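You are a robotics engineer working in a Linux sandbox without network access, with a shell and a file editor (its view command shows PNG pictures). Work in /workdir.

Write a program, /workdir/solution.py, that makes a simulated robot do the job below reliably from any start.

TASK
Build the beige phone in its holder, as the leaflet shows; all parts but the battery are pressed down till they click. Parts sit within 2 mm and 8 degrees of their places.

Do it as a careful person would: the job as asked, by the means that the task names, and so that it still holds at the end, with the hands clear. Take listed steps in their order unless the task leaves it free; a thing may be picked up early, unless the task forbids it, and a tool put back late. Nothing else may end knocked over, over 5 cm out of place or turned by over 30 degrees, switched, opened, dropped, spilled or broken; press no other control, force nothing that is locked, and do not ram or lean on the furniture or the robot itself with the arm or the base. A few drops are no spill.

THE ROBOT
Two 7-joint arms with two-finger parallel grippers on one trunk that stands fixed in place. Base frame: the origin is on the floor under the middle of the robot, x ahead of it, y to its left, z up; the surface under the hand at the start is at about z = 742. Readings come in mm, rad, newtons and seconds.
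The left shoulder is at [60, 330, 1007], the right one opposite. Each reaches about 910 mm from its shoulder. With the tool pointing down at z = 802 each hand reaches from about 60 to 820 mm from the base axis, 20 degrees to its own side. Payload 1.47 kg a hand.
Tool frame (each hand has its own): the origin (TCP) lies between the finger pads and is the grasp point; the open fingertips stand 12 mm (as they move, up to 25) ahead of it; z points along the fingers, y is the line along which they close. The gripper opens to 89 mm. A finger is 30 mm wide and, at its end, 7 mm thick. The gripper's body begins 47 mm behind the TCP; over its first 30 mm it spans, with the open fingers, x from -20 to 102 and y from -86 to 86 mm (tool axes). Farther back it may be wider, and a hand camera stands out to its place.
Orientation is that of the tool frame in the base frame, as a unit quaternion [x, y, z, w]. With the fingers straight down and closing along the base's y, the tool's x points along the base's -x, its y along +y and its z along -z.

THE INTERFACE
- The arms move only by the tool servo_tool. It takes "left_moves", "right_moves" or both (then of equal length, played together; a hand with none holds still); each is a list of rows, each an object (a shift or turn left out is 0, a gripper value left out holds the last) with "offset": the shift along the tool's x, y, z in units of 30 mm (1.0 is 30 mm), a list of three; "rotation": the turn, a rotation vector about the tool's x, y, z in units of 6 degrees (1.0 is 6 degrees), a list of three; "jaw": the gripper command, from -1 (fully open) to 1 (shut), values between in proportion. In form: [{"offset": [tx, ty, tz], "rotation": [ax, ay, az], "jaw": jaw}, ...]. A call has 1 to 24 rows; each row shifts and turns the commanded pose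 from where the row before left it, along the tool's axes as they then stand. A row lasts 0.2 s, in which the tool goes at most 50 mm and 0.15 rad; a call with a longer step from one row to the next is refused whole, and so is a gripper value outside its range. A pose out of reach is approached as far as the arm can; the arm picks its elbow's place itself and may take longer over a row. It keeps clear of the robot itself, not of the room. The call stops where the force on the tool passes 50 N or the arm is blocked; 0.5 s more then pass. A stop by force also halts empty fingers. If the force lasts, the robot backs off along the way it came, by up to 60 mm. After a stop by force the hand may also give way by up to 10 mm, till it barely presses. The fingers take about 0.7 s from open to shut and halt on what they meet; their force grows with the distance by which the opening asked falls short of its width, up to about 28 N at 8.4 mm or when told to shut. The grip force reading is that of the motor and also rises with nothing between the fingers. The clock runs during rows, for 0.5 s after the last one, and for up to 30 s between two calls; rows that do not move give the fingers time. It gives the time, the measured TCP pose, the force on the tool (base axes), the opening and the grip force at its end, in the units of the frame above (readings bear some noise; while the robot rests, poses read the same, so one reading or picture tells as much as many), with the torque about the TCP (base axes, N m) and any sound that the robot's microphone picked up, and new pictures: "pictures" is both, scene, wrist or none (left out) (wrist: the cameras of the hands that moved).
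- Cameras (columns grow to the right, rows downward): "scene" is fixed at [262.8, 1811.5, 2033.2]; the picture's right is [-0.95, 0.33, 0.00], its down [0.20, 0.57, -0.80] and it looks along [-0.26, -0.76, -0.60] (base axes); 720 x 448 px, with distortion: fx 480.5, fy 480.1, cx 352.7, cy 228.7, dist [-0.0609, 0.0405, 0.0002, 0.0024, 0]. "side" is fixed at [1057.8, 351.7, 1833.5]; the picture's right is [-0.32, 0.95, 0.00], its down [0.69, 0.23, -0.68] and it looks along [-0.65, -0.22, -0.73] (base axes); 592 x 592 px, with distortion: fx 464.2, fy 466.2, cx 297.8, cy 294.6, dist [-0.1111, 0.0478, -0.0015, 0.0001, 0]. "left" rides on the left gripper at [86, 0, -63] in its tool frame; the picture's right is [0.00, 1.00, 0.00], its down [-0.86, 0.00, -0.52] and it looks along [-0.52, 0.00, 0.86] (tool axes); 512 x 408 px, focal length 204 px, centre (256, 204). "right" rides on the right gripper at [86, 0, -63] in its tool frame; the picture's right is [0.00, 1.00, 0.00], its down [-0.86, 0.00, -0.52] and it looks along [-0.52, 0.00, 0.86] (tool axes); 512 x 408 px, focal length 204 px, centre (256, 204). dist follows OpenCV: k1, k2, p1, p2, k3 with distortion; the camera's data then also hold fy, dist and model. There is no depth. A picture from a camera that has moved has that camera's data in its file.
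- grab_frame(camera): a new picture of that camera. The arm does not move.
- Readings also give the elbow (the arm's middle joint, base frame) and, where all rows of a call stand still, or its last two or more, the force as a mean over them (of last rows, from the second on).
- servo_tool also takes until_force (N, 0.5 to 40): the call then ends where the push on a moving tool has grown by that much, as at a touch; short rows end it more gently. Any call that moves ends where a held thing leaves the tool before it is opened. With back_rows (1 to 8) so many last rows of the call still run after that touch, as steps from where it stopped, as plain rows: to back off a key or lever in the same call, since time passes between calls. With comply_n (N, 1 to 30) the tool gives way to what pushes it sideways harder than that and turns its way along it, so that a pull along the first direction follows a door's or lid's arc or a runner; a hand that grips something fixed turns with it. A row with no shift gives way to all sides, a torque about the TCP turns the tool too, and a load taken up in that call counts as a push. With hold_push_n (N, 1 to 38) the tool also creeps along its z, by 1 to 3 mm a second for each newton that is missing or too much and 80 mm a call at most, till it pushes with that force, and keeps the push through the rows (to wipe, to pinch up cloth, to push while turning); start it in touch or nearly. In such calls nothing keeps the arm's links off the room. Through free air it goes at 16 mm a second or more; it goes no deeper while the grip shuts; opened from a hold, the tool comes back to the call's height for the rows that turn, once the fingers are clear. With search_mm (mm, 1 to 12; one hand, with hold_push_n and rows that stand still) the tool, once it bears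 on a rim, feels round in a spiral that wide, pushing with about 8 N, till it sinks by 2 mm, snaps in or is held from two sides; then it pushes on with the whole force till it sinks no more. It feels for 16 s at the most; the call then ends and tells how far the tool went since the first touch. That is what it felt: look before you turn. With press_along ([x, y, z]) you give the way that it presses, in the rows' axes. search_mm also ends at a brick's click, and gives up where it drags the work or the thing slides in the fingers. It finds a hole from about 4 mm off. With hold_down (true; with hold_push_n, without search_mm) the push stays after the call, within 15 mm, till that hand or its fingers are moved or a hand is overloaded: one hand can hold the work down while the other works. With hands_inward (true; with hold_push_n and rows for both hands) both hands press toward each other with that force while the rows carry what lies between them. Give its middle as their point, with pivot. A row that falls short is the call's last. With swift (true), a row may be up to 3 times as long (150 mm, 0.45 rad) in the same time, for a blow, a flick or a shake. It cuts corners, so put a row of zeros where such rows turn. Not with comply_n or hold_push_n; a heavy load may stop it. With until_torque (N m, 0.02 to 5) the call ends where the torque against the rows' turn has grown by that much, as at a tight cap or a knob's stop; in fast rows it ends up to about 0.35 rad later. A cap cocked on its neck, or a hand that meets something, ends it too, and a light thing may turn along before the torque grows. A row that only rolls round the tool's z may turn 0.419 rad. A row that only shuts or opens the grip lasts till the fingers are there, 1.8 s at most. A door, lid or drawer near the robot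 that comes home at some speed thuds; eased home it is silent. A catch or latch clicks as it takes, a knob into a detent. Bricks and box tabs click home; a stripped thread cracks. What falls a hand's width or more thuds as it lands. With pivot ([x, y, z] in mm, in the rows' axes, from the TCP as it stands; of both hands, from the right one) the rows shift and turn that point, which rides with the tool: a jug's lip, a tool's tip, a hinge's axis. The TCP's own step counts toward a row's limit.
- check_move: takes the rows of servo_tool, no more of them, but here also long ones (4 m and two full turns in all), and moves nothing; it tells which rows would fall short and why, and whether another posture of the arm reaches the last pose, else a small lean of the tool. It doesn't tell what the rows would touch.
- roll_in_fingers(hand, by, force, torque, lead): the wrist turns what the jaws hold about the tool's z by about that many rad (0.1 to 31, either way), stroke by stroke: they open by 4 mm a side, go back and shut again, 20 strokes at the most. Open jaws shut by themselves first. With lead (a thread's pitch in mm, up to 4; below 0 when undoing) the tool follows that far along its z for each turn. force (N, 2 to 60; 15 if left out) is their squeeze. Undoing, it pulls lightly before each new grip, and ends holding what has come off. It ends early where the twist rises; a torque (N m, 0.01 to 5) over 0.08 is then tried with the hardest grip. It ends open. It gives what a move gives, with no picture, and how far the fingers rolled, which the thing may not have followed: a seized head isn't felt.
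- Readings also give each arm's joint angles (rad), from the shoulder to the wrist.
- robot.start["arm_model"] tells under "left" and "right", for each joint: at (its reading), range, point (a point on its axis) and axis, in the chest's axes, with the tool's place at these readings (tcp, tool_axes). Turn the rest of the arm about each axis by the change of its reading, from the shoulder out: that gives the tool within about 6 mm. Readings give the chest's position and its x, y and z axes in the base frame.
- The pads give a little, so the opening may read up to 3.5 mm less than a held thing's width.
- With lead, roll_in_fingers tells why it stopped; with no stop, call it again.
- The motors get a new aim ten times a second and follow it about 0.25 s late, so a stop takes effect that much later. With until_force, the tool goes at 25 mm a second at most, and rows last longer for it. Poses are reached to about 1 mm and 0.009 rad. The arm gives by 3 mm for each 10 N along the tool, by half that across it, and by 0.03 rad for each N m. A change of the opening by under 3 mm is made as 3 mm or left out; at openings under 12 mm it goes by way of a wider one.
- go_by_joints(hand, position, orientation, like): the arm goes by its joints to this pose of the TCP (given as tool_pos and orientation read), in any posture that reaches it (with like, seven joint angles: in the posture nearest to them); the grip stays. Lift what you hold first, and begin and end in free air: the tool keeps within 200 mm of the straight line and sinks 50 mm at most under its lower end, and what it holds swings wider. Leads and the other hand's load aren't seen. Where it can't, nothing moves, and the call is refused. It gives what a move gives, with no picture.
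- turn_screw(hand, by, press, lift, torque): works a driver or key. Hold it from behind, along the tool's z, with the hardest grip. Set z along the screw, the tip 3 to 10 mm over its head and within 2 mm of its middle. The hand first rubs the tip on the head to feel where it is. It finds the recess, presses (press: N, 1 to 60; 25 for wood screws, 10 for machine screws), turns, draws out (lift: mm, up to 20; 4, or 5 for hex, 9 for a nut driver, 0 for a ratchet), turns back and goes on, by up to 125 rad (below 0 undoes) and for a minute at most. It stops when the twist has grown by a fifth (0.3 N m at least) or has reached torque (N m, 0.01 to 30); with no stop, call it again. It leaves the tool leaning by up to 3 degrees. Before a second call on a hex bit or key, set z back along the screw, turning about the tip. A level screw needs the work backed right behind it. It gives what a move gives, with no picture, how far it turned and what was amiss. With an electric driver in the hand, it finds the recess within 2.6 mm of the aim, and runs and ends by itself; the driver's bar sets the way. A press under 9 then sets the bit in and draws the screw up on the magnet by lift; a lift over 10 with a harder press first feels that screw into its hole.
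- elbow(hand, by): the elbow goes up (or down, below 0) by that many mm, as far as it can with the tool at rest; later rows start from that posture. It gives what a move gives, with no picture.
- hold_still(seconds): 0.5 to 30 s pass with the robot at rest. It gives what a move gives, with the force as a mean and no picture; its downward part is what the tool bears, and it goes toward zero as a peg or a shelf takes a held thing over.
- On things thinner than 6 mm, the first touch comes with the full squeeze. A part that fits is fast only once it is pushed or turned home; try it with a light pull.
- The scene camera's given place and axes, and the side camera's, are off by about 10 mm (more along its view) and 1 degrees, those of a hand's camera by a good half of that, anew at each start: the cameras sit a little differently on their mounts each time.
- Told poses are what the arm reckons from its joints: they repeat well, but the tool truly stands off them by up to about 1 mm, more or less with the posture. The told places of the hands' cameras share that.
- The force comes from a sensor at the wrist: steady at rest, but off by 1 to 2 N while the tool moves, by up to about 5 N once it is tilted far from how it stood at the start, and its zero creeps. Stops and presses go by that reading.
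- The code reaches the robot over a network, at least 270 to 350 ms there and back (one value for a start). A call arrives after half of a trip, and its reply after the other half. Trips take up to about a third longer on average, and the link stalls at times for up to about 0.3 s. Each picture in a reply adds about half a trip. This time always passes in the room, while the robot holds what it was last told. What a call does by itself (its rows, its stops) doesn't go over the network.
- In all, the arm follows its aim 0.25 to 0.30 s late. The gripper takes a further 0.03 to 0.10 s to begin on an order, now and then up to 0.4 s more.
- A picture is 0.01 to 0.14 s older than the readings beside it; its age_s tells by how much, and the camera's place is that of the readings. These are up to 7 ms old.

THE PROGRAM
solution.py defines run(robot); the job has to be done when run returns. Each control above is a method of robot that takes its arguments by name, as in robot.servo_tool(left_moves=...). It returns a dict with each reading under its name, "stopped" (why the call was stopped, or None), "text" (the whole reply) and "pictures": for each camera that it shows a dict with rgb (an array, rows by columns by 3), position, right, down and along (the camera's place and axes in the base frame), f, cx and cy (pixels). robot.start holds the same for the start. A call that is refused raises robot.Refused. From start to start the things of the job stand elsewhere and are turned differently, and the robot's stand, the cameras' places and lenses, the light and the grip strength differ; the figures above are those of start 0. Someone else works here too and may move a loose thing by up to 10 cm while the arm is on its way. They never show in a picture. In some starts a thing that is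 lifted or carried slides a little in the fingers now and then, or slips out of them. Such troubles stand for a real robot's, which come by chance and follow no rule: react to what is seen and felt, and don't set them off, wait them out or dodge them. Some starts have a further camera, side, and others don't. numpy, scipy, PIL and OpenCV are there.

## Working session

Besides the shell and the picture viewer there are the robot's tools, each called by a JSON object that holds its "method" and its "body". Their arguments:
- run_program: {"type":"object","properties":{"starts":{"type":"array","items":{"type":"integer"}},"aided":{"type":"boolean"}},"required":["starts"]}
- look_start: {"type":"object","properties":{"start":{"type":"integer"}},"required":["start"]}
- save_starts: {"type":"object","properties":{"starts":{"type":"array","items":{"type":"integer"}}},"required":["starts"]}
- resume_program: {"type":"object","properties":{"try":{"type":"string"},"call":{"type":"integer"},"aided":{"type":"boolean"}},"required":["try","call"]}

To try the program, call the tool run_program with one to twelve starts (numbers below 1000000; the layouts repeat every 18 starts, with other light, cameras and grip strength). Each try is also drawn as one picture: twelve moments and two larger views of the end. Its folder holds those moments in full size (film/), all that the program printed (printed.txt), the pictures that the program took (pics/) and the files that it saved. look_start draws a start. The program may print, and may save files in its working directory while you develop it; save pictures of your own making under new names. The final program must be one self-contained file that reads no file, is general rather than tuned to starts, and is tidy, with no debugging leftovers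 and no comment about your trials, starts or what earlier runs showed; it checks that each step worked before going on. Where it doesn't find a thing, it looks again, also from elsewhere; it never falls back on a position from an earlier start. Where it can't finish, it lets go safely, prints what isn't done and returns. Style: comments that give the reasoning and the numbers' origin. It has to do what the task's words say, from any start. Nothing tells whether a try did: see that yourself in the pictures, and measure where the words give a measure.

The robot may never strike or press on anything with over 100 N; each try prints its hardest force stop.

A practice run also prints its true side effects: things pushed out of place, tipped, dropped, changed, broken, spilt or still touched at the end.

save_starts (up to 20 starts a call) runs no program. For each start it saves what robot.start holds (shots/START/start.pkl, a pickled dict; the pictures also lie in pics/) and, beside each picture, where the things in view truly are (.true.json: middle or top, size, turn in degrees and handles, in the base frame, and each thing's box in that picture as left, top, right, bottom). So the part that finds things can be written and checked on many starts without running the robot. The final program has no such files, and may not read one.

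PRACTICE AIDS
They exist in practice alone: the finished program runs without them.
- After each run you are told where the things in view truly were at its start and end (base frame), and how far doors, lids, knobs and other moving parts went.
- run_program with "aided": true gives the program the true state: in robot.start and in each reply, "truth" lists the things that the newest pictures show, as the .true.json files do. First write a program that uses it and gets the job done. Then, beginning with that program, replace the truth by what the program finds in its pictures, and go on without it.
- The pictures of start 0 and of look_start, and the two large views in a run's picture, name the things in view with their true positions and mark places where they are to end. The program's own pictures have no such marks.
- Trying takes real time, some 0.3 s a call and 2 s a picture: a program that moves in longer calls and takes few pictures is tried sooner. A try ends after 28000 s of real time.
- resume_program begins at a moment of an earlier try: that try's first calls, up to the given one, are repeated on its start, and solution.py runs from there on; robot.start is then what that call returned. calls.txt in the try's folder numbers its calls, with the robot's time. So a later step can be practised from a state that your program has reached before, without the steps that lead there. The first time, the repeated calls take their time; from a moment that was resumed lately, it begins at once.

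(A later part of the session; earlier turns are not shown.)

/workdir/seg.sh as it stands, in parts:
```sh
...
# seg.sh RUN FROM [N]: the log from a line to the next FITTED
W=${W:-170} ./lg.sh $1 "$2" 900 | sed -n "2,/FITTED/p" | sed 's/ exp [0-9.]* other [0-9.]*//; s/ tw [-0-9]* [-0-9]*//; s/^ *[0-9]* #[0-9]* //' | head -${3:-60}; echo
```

```bash
cd /workdir && f() { sed -n "/$2/,/$3/p" runs/$1/out.txt | grep -v "elbow\|unwind\|park\|STATE\|direct" | sed 's/  */ /g; s/ exp [0-9.]* other [0-9.]*//; s/^ *[0-9]* #//' | awk '/^[0-9]* \[/{n++; if(n<=2||n%5==0) print; last=$0; next} {n=0; print}' | cut -c1-170; echo; }; f 027_start116 "MOVE front" "FITTED front"; f 027_start116 "MOVE camera window.*goal .-23" "FITTED camera win"; f 027_start115 "MOVE port" "FITTED port"; f 027_start110 "MOVE vibr" "FITTED vibr"
```

```text
178 MOVE front camera right cost 2.56 w 8 pick [-177. 15. -0.] put [90. 15. -0.] tw 15 -68 tip [-8.8 0. 4.1] goal [-5.5 69.5 25. ] 0
184 grip front camera miss [-0.1 -0.2 -1. ] width 8.2 / 8
188 touch off [-0.6 0.4 -0.1] spare -0.05 depth 0.05
188 down front camera 
195 close front camera [-5.5 69.3 24.7] -89 t0 score 2.6 mark [0.56, 0.08]
195 press front camera right cost 3.52 [60. 0. 4.] [ 0. -2.5 24.5] 
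202 [0.3 0. 1.6] [ 0. -0. 0.5]
203 [-0.1 0. 1.3] [ 0.9 -0.5 2.8]
206 [ 0. -0.5 0.8] [ 1.6 -0.7 8.1]
211 [ 0.7 -0.6 -0.2] [ 1.6 -1.5 18.6]
216 [ 1.2 -0.7 -0.4] [ 2. -0.4 29.3]
219 STOP stopped in row 4 (right hand): the arm was blocked (hand on something outside); the commanded pose is now the measured one
219 [ 0.7 -0.3 1.1] [ 1.9 -0.3 35. ]
226 close front camera [-5.7 69.4 25.1] -90 t0 score 4.8 mark [0.68, 0.08]
226 press front camera right cost 4.55 [150. 2. -0.] [12. 0. 24.5] 
231 [0. 0.4 1.7] [-0.1 -0.1 0.2]
232 [-0.3 0.7 1.5] [ 0.7 -0.4 2.5]
235 [-0.2 0.8 1.3] [ 2.9 -1.5 9.5]
238 HEARD snap
238 [0.1 0.2 0.2] [-0.4 0.7 14.4]
240 FITTED front camera 

689 MOVE camera window right cost 2.03 w 19 pick [-104. 6. 1.] put [90. 18. -0.] tw 86 -71 tip [0. 3. 1.8] goal [-23. 54.9 34.9] 0
695 grip camera window miss [-0.2 -0. 0.2] width 19.1 / 19
700 touch off [-0.4 -0.1 3.2] spare 0.73 depth -1.58
700 down camera window 
707 close camera window [-22.7 53. 33.5] 0 t5 score 5.0 mark 
707 press camera window right cost 4.25 [60. 0. 9.] [ 0. 6. 24.5] NUDGE [-0.3 1.9 -0. ]
712 [-0.3 0.4 2. ] [-0.1 -0.3 0.4]
713 [-0.7 0.4 1.5] [ 1.2 -0.9 3.2]
716 [-0.6 0. 0.9] [ 1.5 -0.7 9.2]
721 [-0.5 0.1 0.8] [ 2.7 -0.3 18.9]
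726 [-0.1 0.1 0.6] [ 2.5 -1.4 29.5]
735 close camera window [-23.5 55.5 33.7] 13 t4 score 4.9 mark 
735 MOVE camera window right cost 4.73 w 19 pick [103. 28. 1.] put [90. 24. -0.] tw -60 -72 tip [ 0. 13.3 4.5] goal [-23. 54.9 34. ] 0
743 grip camera window miss [ 0. -0.2 -0.5] width 18.7 / 19
748 touch off [-0. 0.5 1.3] spare 0.91 depth -0.38
748 down camera window 
755 close camera window [-22.8 54.9 33.4] 3 t3 score 5.1 mark 
755 press camera window right cost 4.25 [60. 0. 9.] [ 0. 6. 24.5] 
760 [-0.3 0.2 2. ] [ 0. -0.2 1.1]
761 [-0.4 0.4 1.7] [ 0.4 -0.1 2.8]
764 [-0.7 0.2 0.9] [ 2.1 -0.4 9.3]
769 HEARD snap
769 [ 0.3 -0.1 -0.5] [ 1.8 -1.2 18.7]
771 FITTED camera window 

94 MOVE port board right cost 4.02 w 24 pick [-71. -16. -2.] put [-90. -21. -0.] tw 127 86 tip [0. 4.7 5.3] goal [ 1.5 -63. 25.1] 0
99 grip port board miss [-0.5 -0.2 0.2] width 24.1 / 24
99 draw out [-0.3 -0.9 -0. ] 23.11
104 touch off [-0.1 0.2 0.6] spare 4.52 depth 4.0
104 down port board 
112 close port board [ 2.2 -60.2 24.8] -1 t0 score 2.8 mark 
112 press port board right cost 0.16 [-90. 0. -0.] [ 0. -0. 24.5] NUDGE [-0.7 -2.8 -0. ]
119 [0.2 0.2 1.7] [0.1 0.2 0. ]
120 [-0.1 0.2 1. ] [0.2 0.2 2.3]
123 [-0.1 0.3 0.8] [ 1.2 0.3 10. ]
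128 [0.2 0.2 0.5] [ 0.5 -0.5 20.4]
133 [0.5 0. 0.4] [ 1. -0.5 31.9]
142 close port board [ 1.7 -60.4 24.7] 0 t0 score 2.4 mark 
142 press port board right cost 0.94 [-90. 0. -0.] [ 0. -0. 24.5] NUDGE [-0.2 -2.6 -0. ]
149 [-0.1 0.1 1. ] [0. 0.2 0.2]
150 [-0.5 0.2 0.8] [0.9 0.1 2.7]
153 [-0.3 0.2 0.5] [ 2.8 0.2 10.7]
158 [0. 0.1 0.3] [ 2.1 0.2 21.2]
163 [0.3 0.1 0.1] [ 2.7 0.2 32.5]
171 close port board [ 1.4 -60.4 24.7] -1 t0 score 2.4 mark 
171 MOVE port board right cost 0.23 w 24 pick [-91. 0. -0.] put [-90. 0. -0.] tw 93 93 tip [-0. -5.3 0. ] goal [ 1.5 -63. 25. ] 0
176 grip port board miss [-0.1 -0. -0.6] width 24.4 / 24
180 touch off [-1. -0.4 0.4] spare 4.4 depth 4.0
180 down port board 
188 close port board [ 1.7 -63.1 24.7] 1 t0 score 2.8 mark 
188 press port board right cost 0.16 [-90. 0. -0.] [ 0. -0. 24.5] 
193 [ 0.2 -1. 1.5] [0.2 0.2 0.5]
194 [-0.5 -0.5 1.5] [0.5 0.2 2.6]
197 [-0.3 -0.5 1.2] [ 1.7 -0.5 9.5]
198 HEARD snap
198 [-0.1 -0.8 0.2] [ 1. 0.3 10.4]
200 FITTED port board 

402 MOVE vibration motor right cost 1.97 w 9 pick [-90. 0. -0.] put [180. 0. -0.] tw 128 13 tip [ -0. -10.5 0.5] goal [-27.9 -59.5 25. ] 0
406 grip vibration motor miss [-0. -0.4 -0.2] width 8.8 / 9
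411 touch off [-0.9 0.2 -0.5] spare 3.6 depth 4.0
411 down vibration motor 
419 close vibration motor [-30. -59.2 25.3] -63 t0 score 1.9 mark [1.07, 0.3]
419 press vibration motor right cost 0.64 [90. 0. -0.] [ 0. 2.5 24.5] NUDGE [ 2.1 -0.3 -0. ]
425 [-0.1 -0.3 1.7] [-0.2 -0.3 0. ]
426 [-0.5 -0.2 1.5] [ 0.3 -0.5 2.7]
429 [-0.7 -0.2 1.4] [ 2.8 -0.8 11.6]
434 [-0.2 -0.3 1.2] [ 0.9 0.1 22.2]
439 [-0.2 -0.3 1.2] [ 2.5 -0.5 35. ]
447 close vibration motor [-29.3 -59.3 24.8] -56 t0 score 1.4 mark [0.81, 0.3]
447 press vibration motor right cost 2.26 [-90. 0. -0.] [ 0. -2.5 24.5] NUDGE [ 1.4 -0.2 -0. ]
455 [ 0.5 -0.7 1.8] [-0.3 -0.2 0.1]
456 [ 0.1 -0.6 1.3] [ 0.8 -0.2 3.1]
459 [ 0. -0.7 0.8] [ 1.1 0.1 10.5]
460 HEARD snap
460 [ 0.1 -0.7 -0.2] [ 2.1 -0.2 12.2]
462 FITTED vibration motor 
```

```bash
cd /workdir; ls; wc -l src/*; cat mk.sh
```

```text
__pycache__
d9.py
data.py
data2.py
dev.py
dl.py
ed.py
exp1.py
exp2.py
exp3.py
exp4.py
exp5.py
exp_common.py
exp_drag.py
exp_pop.py
exp_survey.py
explib.py
fake.py
lg.sh
mk.sh
old
ov.sh
pics
resume.txt
rnd.py
runs
seg.sh
sheet.py
shots
show_truth.py
solution.py
src
src_024
start0
t1.py
t10.py
t11.py
t12.py
t13.py
t14.py
t15.py
t16.py
t17.py
t18.py
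t19.py
t2.py
t20.py
t21.py
t22.py
t23.py
t24.py
t25.py
t26.py
t27.py
t28.py
t3.py
t30.py
t31.py
t32.py
t33.py
t34.py
t35.py
t36.py
t37.py
t4.py
t40.py
t41.py
t42.py
t43.py
t44.py
t45.py
t46.py
t47.py
t5.py
t50.py
t51.py
t52.py
t53.py
t54.py
t6.py
t7.py
t8.py
t9.py
v
   163 src/a_geom.py
   186 src/b_arm.py
   204 src/d_models.py
   177 src/e_vision.py
   104 src/e_zparts.py
   210 src/f_search.py
   126 src/f_zframe.py
   350 src/g_plan.py
   501 src/h_job.py
  2021 total
#!/bin/bash
# mk.sh FILES: development build. mk.sh with no files: final build without the #D lines.
cd /workdir
if [ $# -eq 0 ]; then cat src/[a-y]_*.py | grep -v '#D$' > solution.py; else cat src/[a-y]_*.py "$@" > solution.py; fi
python3 -m py_compile solution.py && wc -l solution.py
```

```bash
cd /workdir; cat src/h_job.py
```

```text
# ---------------------------------------------------------------------------------------------
# The job
# ---------------------------------------------------------------------------------------------
# Twist of the hand, camera ahead of and beside the phone's middle, and lean: the turns show where the camera sits.
CALIBRATION_VIEWS = [(-120, 45, 40, 0), (-50, 10, -30, 25), (0, 45, 50, 0), (0, 45, -50, 0), (60, 10, 30, 25), (120, 45, -40, 0)]
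SURVEY_ROWS, SURVEY_COLUMNS = (-140, -55, 30, 115, 170), (-210, -70, 70, 200)
SURVEY_TRUST = 0.7      # what fits best on the whole bench needs less proof
MOST_STEPS, MOST_MISSES = 20, 8  # for one part; the worst lie takes six steps if all goes well
MOST_PRESS = 33.0       # N; push fits take up to 30, and the robot stops itself at 50
SIDE_STIFFNESS = 2.7    # N for each mm that the arm gives way across the tool


class Job:
    def __init__(self, robot):
        self.robot = robot
        self.arms = [Arm(robot, side) for side in ('left', 'right')]
        self.parts = leaflet()
        self.unparked, self.busy = set(self.arms), None  # only one arm works at a time
        self.favourite = self.arms[0]  # an arm's errors cancel if it looks, takes and places all by itself
        self.clicks_due = 0  # the clicks of the parts that are fitted
        self.rooms = {}

    # ----- the bench as it is known

    def things(self, *left_out):
        return [(part.prisms, part.pose) for part in self.parts if part.pose is not None and part not in left_out]

    def loose_parts(self):
        return [part for part in self.parts if not part.fitted]

    def room(self, *left_out, leaflet=MAT_BOUNDS[3]):
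        """The room among the things; unless told otherwise, the leaflet is taken to stand right behind the mat."""
        things = self.things(*left_out)
        key = (leaflet, *(place.tobytes() for _, place in things))
        if key not in self.rooms:
            self.rooms = {**dict(list(self.rooms.items())[-2:]), key: Room(things, leaflet)}
        return self.rooms[key]

    def extra_clicks(self):
        """Above 0 once the part in work has clicked in, and below 0 if a fitted one has popped out."""
        return sum(arm.clicks for arm in self.arms) - self.clicks_due

    def switching(self, arm):
        return 0.0 if arm is self.favourite else 1.0

    # ----- moving

    def park(self, arm):
        side = np.sign(arm.shoulder_in_base[1])
        goal = inverse(arm.origin) @ pose(tool_turn(10 * side), arm.shoulder_in_base + (290, 90 * side, 0))
        arm.follow(self.room().way(arm, goal, FULL_OPENING), FAST, FULL_OPENING)
        self.unparked.discard(arm)
        log('park', arm.side, distance(arm.tool, goal), arm.joints.round())  #D

    def get_ready(self, arm):
        """Brings the arm into its best posture, high over the near side of the bench."""
        heading, span = bearing(-arm.shoulder), np.linalg.norm(arm.shoulder[:2])
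        if arm.tool[2, 3] < 120:  # going by the joints, the hand may sink by 50 mm
            arm.follow([shifted(arm.tool, (120 - arm.tool[2, 3]) * UP)], STEADY)
        arm.unwind(pose(tool_turn(heading), 140 * UP - max(span - 470, 0) * towards(heading)))
        self.check_load(arm)

    def travel(self, arm, goal, opening=None):
        """Takes the hand over the things on the bench to a pose in free air."""
        for other in self.unparked - {arm}:
            self.park(other)
        if arm is not self.busy:
            self.unparked.add(arm)
            self.busy = arm
            self.get_ready(arm)
        room = self.room(*(arm.load or ())[:1])
        for _ in range(3):
            arm.raise_elbow()
            way = room.way(arm, goal, arm.opening if opening is None else opening)
            arm.follow(way, STEADY if arm.load else FAST, opening)
            self.check_load(arm)
            if not arm.is_at(way[-1], 3):  # a joint is at its end; with the elbow back up it may not be
                log('SHORT', arm.side, arm.tool[:3, 3] - way[-1][:3, 3], angle_between(arm.tool, goal), arm.joints)  #D
                arm.raise_elbow()
            if arm.is_at(way[-1], 10):
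                if not arm.is_at(goal, 1.5):
                    arm.follow([way[-1], goal], STEADY)
                self.check_load(arm)
                if arm.is_at(goal, 3):
                    return
            log('MISS', arm.side, arm.tool[:3, 3] - goal[:3, 3], angle_between(arm.tool, goal), arm.joints, arm.twist(goal), arm.spare_reach(goal), tool_angles(goal))  #D
            self.get_ready(arm)
        raise Trouble(f'the {arm.side} arm does not reach its goal')

    def check_load(self, arm):
        if arm.load and arm.opening < arm.load[2] - 3:
            part, held, _ = arm.load
            part.pose, part.trust, arm.load = arm.tool @ held, 0.0, None
            part.pose[2, 3] = BARE_BENCH.at(part.pose[:3, 3])
            raise Trouble(f'the {part.name} slipped out of the fingers')

    # ----- finding the phone

    def find_phone(self):
        """Sets the arms' origins roughly, from the first pictures or else from further ones."""
        shots = [Shot(arm, self.robot.start['pictures'][arm.side], arm.opening) for arm in self.arms]
        for x in (420, 560, 300, None):
            mat = find_mat(shots)
            if mat is not None:
                score, frame, _ = max((match_frame(shot, mat, 130, range(-180, 180, 4), [1.0]) for shot in shots[-2:]),
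                                      key=lambda match: match[0])
                log('phone', score, frame[:3, 3], bearing(frame[:3, 0]))  #D
                if score > 0.4:
                    for arm in self.arms:
                        arm.origin = arm.origin @ frame
                    return
            for arm in self.arms if x else ():
                goal = pose(tool_turn(0, 20), (x, 170 * np.sign(arm.shoulder[1]), 260))
                arm.follow(arm.sweep_to(goal), FAST)
                shots.append(arm.look())
        raise Trouble('the phone is not in sight')

    def calibrate(self, arm):
        """The camera's told place is several mm off. Views of the frame from all round, and a touch, correct that."""
        for _ in range(3):
            shots = []
            for twist, ahead, aside, lean in CALIBRATION_VIEWS:
                heading = bearing(-arm.shoulder) + twist * np.sign(arm.shoulder_in_base[1])
                camera = ahead * towards(heading) + aside * towards(heading + 90) + 135 * UP
                tool, cost = self.room().view_like(arm, camera, heading, lean)
                if np.isfinite(cost):
                    self.travel(arm, tool, FULL_OPENING)
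                shots.append(arm.look())
            before = arm.origin, arm.mount
            matches = [match_frame(shot, (0, 0), 30, np.arange(-6, 7, 1.5), np.arange(0.88, 1.13, 0.04)) for shot in shots]
            share = fit_frame(arm, shots, matches)
            log('share', share, [round(float(m[0]), 2) for m in matches])  #D
            if share > 0.5:
                self.feel_height(arm)
                fit_frame(arm, shots)
                arm.white = white_balance(shots)
                return
            arm.origin, arm.mount = before
        raise Trouble(f'the {arm.side} camera does not make out the frame')

    def feel_height(self, arm):
        """Touches the floor of the battery's pocket."""
        tool, cost = self.room().press_pose(arm, np.array([0, -11, RIM + 0.5]), 20)
        if np.isfinite(cost):
            floor = shifted(tool, (POCKET_FLOOR - RIM - 0.5) * UP)
            self.travel(arm, shifted(floor, 14 * UP), 0)
            arm.lower(shifted(floor, -10 * UP))
            arm.look()
            tips = carry_all(np.array([arm.tool, floor]), finger_points(0, 0))[..., 2].min(1)
            arm.rise(15)
            log('touch', arm.side, tips[0] - tips[1], tool_angles(tool))  #D
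            arm.origin = shifted(arm.origin, (tips[0] - tips[1]) * UP)

    # ----- finding parts

    def look_from(self, cameras):
        """Views from as near as the arms come to these places, each given with the hand's heading and lean."""
        stops = {arm: [] for arm in self.arms}
        for camera, heading, lean in cameras:
            camera, options = np.array(camera, float), []
            for arm in self.arms:
                tool, cost = self.room().view_like(arm, camera, heading, lean)
                options.append((cost + np.linalg.norm(camera - arm.shoulder) / 300, tool, arm))
            cost, tool, arm = min(options, key=lambda option: option[0])
            if np.isfinite(cost):
                stops[arm].append(tool)
        views = []
        for arm in sorted(self.arms, key=lambda each: each is not self.busy):
            for tool in stops[arm]:
                self.travel(arm, tool, FULL_OPENING)
                log_tag('survey')  #D
                views.append(View(arm.look()))
        return views

    def survey(self):
        """Looks over the whole mat and finds the loose parts, the plainest first. Returns the views."""
        views = self.look_from(((x, y, 130), 90, 10) for i, x in enumerate(SURVEY_COLUMNS) for y in SURVEY_ROWS[::(-1) ** i])
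        # Until a part is looked for, it is taken to score more than any does.
        waiting = {part: Find(None, 14.0) for part in self.loose_parts()}
        for part in waiting:
            part.pose, part.trust = None, SURVEY_TRUST
        while waiting:
            part = max(waiting, key=lambda each: waiting[each].score * each.area)
            find = waiting.pop(part)
            if find.pose is None:
                find = Search(part, views, self.things()).anywhere()
                if find.score > SURE_SCORE / 2:
                    waiting[part] = find
                else: log_found('missed', part, *find, self.arms[0])  #D
                continue
            part.pose = find.pose
            log_found('survey', part, *find, self.arms[0])  #D
            for other, rival in waiting.items():
                if rival.pose is not None and distance(find.pose, rival.pose) < (part.size.max() + other.size.max()) / 2 + 5:
                    waiting[other] = rival._replace(pose=None)
        return views

    def look_closely(self, part):
        """Looks at where the part should be, from two sides. Returns whether it is there, and corrects its pose."""
        for _ in range(2):
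            shots, room = [], self.room()
            for _ in range(2):
                tool, cost, arm = min(((*room.close_view(arm, part, shots), arm) for arm in self.arms),
                                      key=lambda option: option[1] + 4 * self.switching(option[2]))
                if not np.isfinite(cost):
                    return False
                self.travel(arm, tool, FULL_OPENING)
                log_tag(part.name)  #D
                shots.append(arm.look())
            search = Search(part, [View(shot) for shot in shots], self.things(part))
            middle = carry(part.pose, part.middle)[:2]
            expected = search.near(part.pose)
            other = search.within(np.maximum(middle - 25, SEARCH_LOW), np.minimum(middle + 25, SEARCH_HIGH))
            # The battery's label is as grey as the frame, so there it scores only 0.9, against -0.7 when it is not there.
            trust = SURE_SCORE if part.press is None and distance(part.pose, part.seat) < 25 else part.trust
            find = search.right_way_round(other if other.score > expected.score + trust / 2 else expected)
            log_found('close', part, *find, arm, f'exp {expected.score:.1f} other {other.score:.1f} mark {getattr(search, "debug", "")}')  #D
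            if max(other.score, expected.score + trust) < SURE_SCORE:
                return False
            moved, part.pose = distance(find.pose, part.pose), find.pose
            if moved < 12:
                break
        return True

    def wider_looks(self, part):
        """Sets of views in which to seek a part that is not where it was, the cheapest first, and the trust in a find."""
        if part.pose is not None:
            x, y = np.clip(part.pose[:2, 3], (-160, -100), (160, 80))
            yield self.look_from(((x + aside, y + ahead, 140), 90, 10)
                                 for aside in (-60, 60) for ahead in np.sign(aside) * np.array([-50, 30, 100])), 0.0
        yield self.survey(), SURVEY_TRUST
        if part.small:  # dark parts on the holder's plate show only aslant
            yield self.look_from(((x, y, 85), 90 * np.sign(y), -15)
                                 for x in (-60, 60) for y in (-130, -30, 30, 130)), SURVEY_TRUST

    def locate(self, part):
        if part.pose is not None and self.look_closely(part):
            return
        for views, trust in self.wider_looks(part):
            tried = []
            for place, score in Search(part, views, self.things(part)).candidates():
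                if len(tried) < 5 and all(distance(place, other) > 20 for other in tried):
                    log_found('sought', part, place, score, self.arms[0])  #D
                    tried.append(place)
                    part.pose, part.trust = place, trust
                    if self.look_closely(part):
                        return
            part.pose = None
        raise Trouble(f'the {part.name} is not to be found')

    # ----- handling parts

    def plan(self, part, clear_of=None):
        """The best move of the part: to its place, or else to where it can be gripped anew, or is clear of another."""
        room = self.room(part)
        # The leaflet cannot stand where the part lies.
        near = self.room(part, leaflet=max(MAT_BOUNDS[3], carry(part.pose, part.rough.hull)[:, 1].max() + 12))
        upper, patience = part.upper_side(part.pose), 3 * part.detours  # so that it does not go round in circles

        def options(*askews):
            return [(grips, arm) for grips in [Grips(part, faces, near, askew) for faces in part.grips for askew in askews]
                    for arm in self.arms]

        def best(moves, extra=0.0):
            move = min(moves, key=lambda each: each.cost + 0.6 * self.switching(each.arm) + part.misses * RANDOM.random())
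            return move._replace(cost=move.cost + extra)

        square, move = options(0), NO_MOVE
        if tilt_of(part.pose) < 18 + patience and not clear_of:
            move = best((move_to_place(*option, room) for option in square), part.misses)
        if move.cost > 4 + patience:
            spots = Spots(part, self.arms, room, self.things(part), clear_of)
            better = [UP] if upper[2] >= 0 else np.rint(towards(np.arange(0, 360, 90)))  # a quarter turn at a time
            detour = best((move_to_mat(*option, spots, side) for option in square for side in better),
                          part.misses + (3 + patience if upper[2] > 0 else 0))
            log('direct', move.cost, 'detour', detour.cost)  #D
            move = best([move, detour])
            if move.cost > 10 + patience:
                spots.away_from = clear_of or part
                others = [shove(part, arm, spots, near) for arm in self.arms]
                others += [move_to_mat(*option, spots, upper) for option in options(-25, 25) + square * bool(upper[2] < 1)]
                log('others', [round(float(each.cost), 1) for each in others])  #D
                move = best([move, best(others, 9 + patience)])
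        return move

    def carry_out(self, part, move):
        self.favourite = move.arm
        log_move(part, move)  #D
        if move.width:
            self.pick_up(part, move)
            self.put_down(move)
        else:
            self.push(part, move)
        part.detours, part.presses = part.detours + (not move.to_place), 0

    def make_room(self, part):
        """Moves away a loose part that crowds this one. Returns whether it did."""
        gaps = {other: part.gap_to(other) for other in self.loose_parts() if other is not part and other.pose is not None}
        for other in sorted(gaps, key=gaps.get):
            if gaps[other] < 18 and self.look_closely(other):
                move = self.plan(other, clear_of=part)
                if move.arm:
                    self.carry_out(other, move)
                    other.detours = 0
                    return True
        return False

    def reach_down(self, part, move):
        """Brings the fingers down beside the part. Returns by how much they miss their aim, in the tool's axes."""
        arm, tool = move.arm, move.start @ move.grip
        above = shifted(tool, (part.size.min() + 8) * UP)
        self.travel(arm, above, move.opening)
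        arm.settle(above)
        if arm.lower(tool) > 2:
            arm.rise(15)
            raise Trouble(f'the fingers met something over the {part.name}')
        arm.settle(tool)
        return (inverse(tool) @ arm.tool)[:3, 3]

    def push(self, part, move):
        arm = move.arm
        self.reach_down(part, move)
        start = arm.tool
        arm.follow([move.goal @ move.grip], SLOW, until_force=2 * TOUCH)
        way = (arm.tool - start)[:3, 3] * (1, 1, 0)
        part.pose, part.trust = shifted(part.pose, way * max(1 - 4 / (np.linalg.norm(way) + 0.1), 0)), 0.0
        arm.follow([shifted(start, 0.9 * way), shifted(start, 0.9 * way + 20 * UP)], SLOW)

    def pick_up(self, part, move):
        arm = move.arm
        miss = self.reach_down(part, move)
        arm.open_to(move.width - SQUEEZE)
        log('  grip', part.name, 'miss', miss, 'width', arm.opening, '/', move.width)  #D
        if not move.width - 2.5 < arm.opening < move.width + 2.5 + angle_between(part.pose, move.start) / 6:
            part.failed_grips.append(move.grip)
            arm.open_to(move.opening)
            arm.rise(15)
            raise Trouble(f'the fingers did not close on the {part.name} as they should')
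        arm.load = (part, shifted(inverse(move.grip), -miss * (1, 0, 1)), arm.opening)
        # A part that lies partly under the frame, or under another part, is drawn out before it is lifted.
        points = carry(part.pose, part.fine.points)
        covered = points[self.room(part).tight.at(points) > points[:, 2].max() + 1]
        if len(covered) and points[:, 2].min() < RIM - 5:
            out = towards(bearing(points.mean(0) - covered.mean(0)))
            log('  draw out', out, np.ptp(covered @ out))  #D
            arm.follow([shifted(arm.tool, out * (np.ptp(covered @ out) + 3) + UP)], SLOW, until_force=2 * TOUCH)
        arm.rise(12)
        self.check_load(arm)

    def put_down(self, move):
        arm = move.arm
        part, held, width = arm.load
        aim, depth = move.goal @ inverse(held), 4.0
        if move.to_place:
            # Fingers that bear on a fitted part may prise it out of its clips. They stop 1.3 mm above it,
            # which is more than heights err, and the part drops the rest of the way.
            fingers = carry(aim, finger_points(width, width + RELEASE_ROOM))
            under = self.room(part).easy.at(fingers)
            depth = np.min((fingers[:, 2] - under - 1.3)[under > RIM + 0.5], initial=depth)
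            depth = max(depth, (move.goal - part.rest)[2, 3] - MOST_DROP - 1.3)
        self.travel(arm, shifted(aim, 10 * UP))
        arm.settle(shifted(aim, 10 * UP))
        arm.lower(shifted(aim, -depth * UP))
        for _ in range(2 * move.to_place):  # near the end of its reach the arm strays on the way down
            stray = (arm.tool @ held - move.goal)[:3, 3] * (1, 1, 0)
            if np.linalg.norm(stray) > 1.2:
                log('  stray', stray)  #D
                arm.rise(5)
                aim = shifted(aim, -0.7 * stray)
                arm.settle(shifted(aim, (arm.tool - aim)[2, 3] * UP))
                arm.lower(shifted(aim, -depth * UP))
        self.check_load(arm)
        log('  touch', 'off', (arm.tool @ held)[:3, 3] - part.rest[:3, 3], 'spare', arm.tool[2, 3] - aim[2, 3] + depth, 'depth', depth)  #D
        log_hand(self, 'down', arm, part, arm.tool @ held)  #D
        self.let_go(arm, RELEASE_ROOM if move.to_place else GRIP_ROOM)
        part.trust = SURE_SCORE * move.to_place

    def let_go(self, arm, room):
        part, held, width = arm.load
        part.pose, part.trust, arm.load = part.laid_flat(arm.tool @ held), 0.0, None
        arm.open_to(width + room)
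        arm.rise(15)

    def empty_hands(self):
        """Sets down, where it is, whatever a hand still holds."""
        for arm in self.arms:
            if arm.load:
                arm.lower(shifted(arm.tool, -arm.tool[2, 3] * UP))
                self.let_go(arm, RELEASE_ROOM)

    def press_home(self, part):
        """Presses with the shut fingertips, harder step by step, till it clicks or the force is that of any push fit."""
        room, spot, radius = self.room(part), carry(part.seat, part.press), part.size[:2].min() / 2
        tool, cost, arm = min(((*room.press_pose(arm, spot, radius, 3 * part.presses), arm) for arm in self.arms),
                              key=lambda option: option[1] + 1.5 * self.switching(option[2]))
        part.presses += 1
        if not np.isfinite(cost):
            return
        # One that is seen further off than the pictures err lies on its pocket's rim; a light touch slides it in.
        offset = (part.pose - part.seat)[:3, 3] * (1, 1, 0)
        offset *= np.linalg.norm(offset) > 1.4
        log('  press', part.name, arm.side, 'cost', cost, tool_angles(tool), carry(inverse(tool), spot), f'NUDGE {-offset}' if offset.any() else '')  #D
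        self.travel(arm, shifted(tool, offset + 10 * UP), 0)
        arm.settle(shifted(tool, offset + 10 * UP))
        idle, clicks = arm.feel(), arm.clicks
        arm.lower(shifted(tool, offset - 3 * UP))
        force, pushed = arm.feel(-offset) - idle, np.zeros(3)
        log('     ', arm.tool[:3, 3] - tool[:3, 3], force)  #D
        # The arm is a spring of about 1.2 N/mm. A tool that sinks 4 mm past the seat has missed the part.
        while arm.clicks == clicks and force[2] < MOST_PRESS and arm.tool[2, 3] > tool[2, 3] - 4 and pushed[2] > -45:
            # It gives way aslant under the push, and the side force that comes of that would jam the part.
            shift = force * (1, 1, 0) / SIDE_STIFFNESS - 2.2 * UP
            force, pushed = arm.feel(shift) - idle, pushed + shift
            log('     ', arm.tool[:3, 3] - tool[:3, 3], force)  #D
        arm.feel(-pushed)
        arm.rise(12)

    def mend(self, part):
        """Finds the fitted part that has popped out: those next to the part in work are pressed till one clicks."""
        suspects = [other for other in self.parts if other.fitted and other.press]
        for other in sorted(suspects, key=lambda each: part.gap_to(each, (part.seat, each.seat)))[:6]:
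            spot = carry(other.seat, other.press)
            if self.extra_clicks() >= 0 or self.room(other, part).tight.at(spot) > spot[2]:
                continue
            log('MEND', other.name)  #D
            if self.room(other).easy.at(spot) > spot[2] and self.look_closely(part):
                move = self.plan(part, clear_of=other)
                if move.arm:
                    self.carry_out(part, move)
            other.trust, other.presses = SURE_SCORE, 0
            if not (self.look_closely(other) and other.lies_in_place()):
                other.fitted = False
                break
            self.press_home(other)
            other.pose = other.seat
        self.clicks_due += min(self.extra_clicks(), 0)

    def work_on(self, part):
        """Takes a fresh look at the part, and then the one step that brings it nearer to being fitted."""
        if part.pose is not None and not part.steps:
            self.favourite = self.plan(part).arm or self.favourite
        part.steps += 1
        log_state(self, part)  #D
        self.locate(part)
        if part.lies_in_place() and part.presses < 2:  # after two presses in vain it is put in anew
            if part.press:
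                self.press_home(part)
            if self.extra_clicks() >= bool(part.press):
                part.pose, part.fitted = part.seat, True
                self.clicks_due += self.extra_clicks()
                log_hand(self, 'FITTED', self.busy, part, part.pose)  #D
            return
        move = self.plan(part)
        if move.cost > 12 + 3 * part.detours and self.make_room(part):
            return
        if move.arm is None:
            raise Trouble(f'there is no way to grip the {part.name}')
        self.carry_out(part, move)

    def build(self):
        """Fits the parts in the leaflet's order; none is put in before all earlier ones are."""
        while self.loose_parts():
            part = self.loose_parts()[0]
            if part.steps >= MOST_STEPS:
                raise Trouble(f'the {part.name} does not go in')
            try:
                if self.extra_clicks() < 0:
                    self.mend(part)
                else:
                    self.work_on(part)
            except Trouble as trouble:
                log('TROUBLE', trouble)  #D
                self.empty_hands()
                part.trust = 0.0
                part.misses += 1 if part.pose is not None else 3
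                if part.misses > MOST_MISSES:
                    raise

    def do(self):
        self.find_phone()
        for arm in self.arms:
            self.calibrate(arm)
        self.survey()
        self.build()

    def stand_back(self):
        self.empty_hands()
        for arm in list(self.unparked):
            self.park(arm)


def run(robot):
    job = Job(robot)
    log_job(job)  #D
    try:
        job.do()
    except (Trouble, robot.Refused) as trouble:
        print(f'Stopped because {trouble}. Not fitted:', ', '.join(part.name for part in job.loose_parts()))
    job.stand_back()
```

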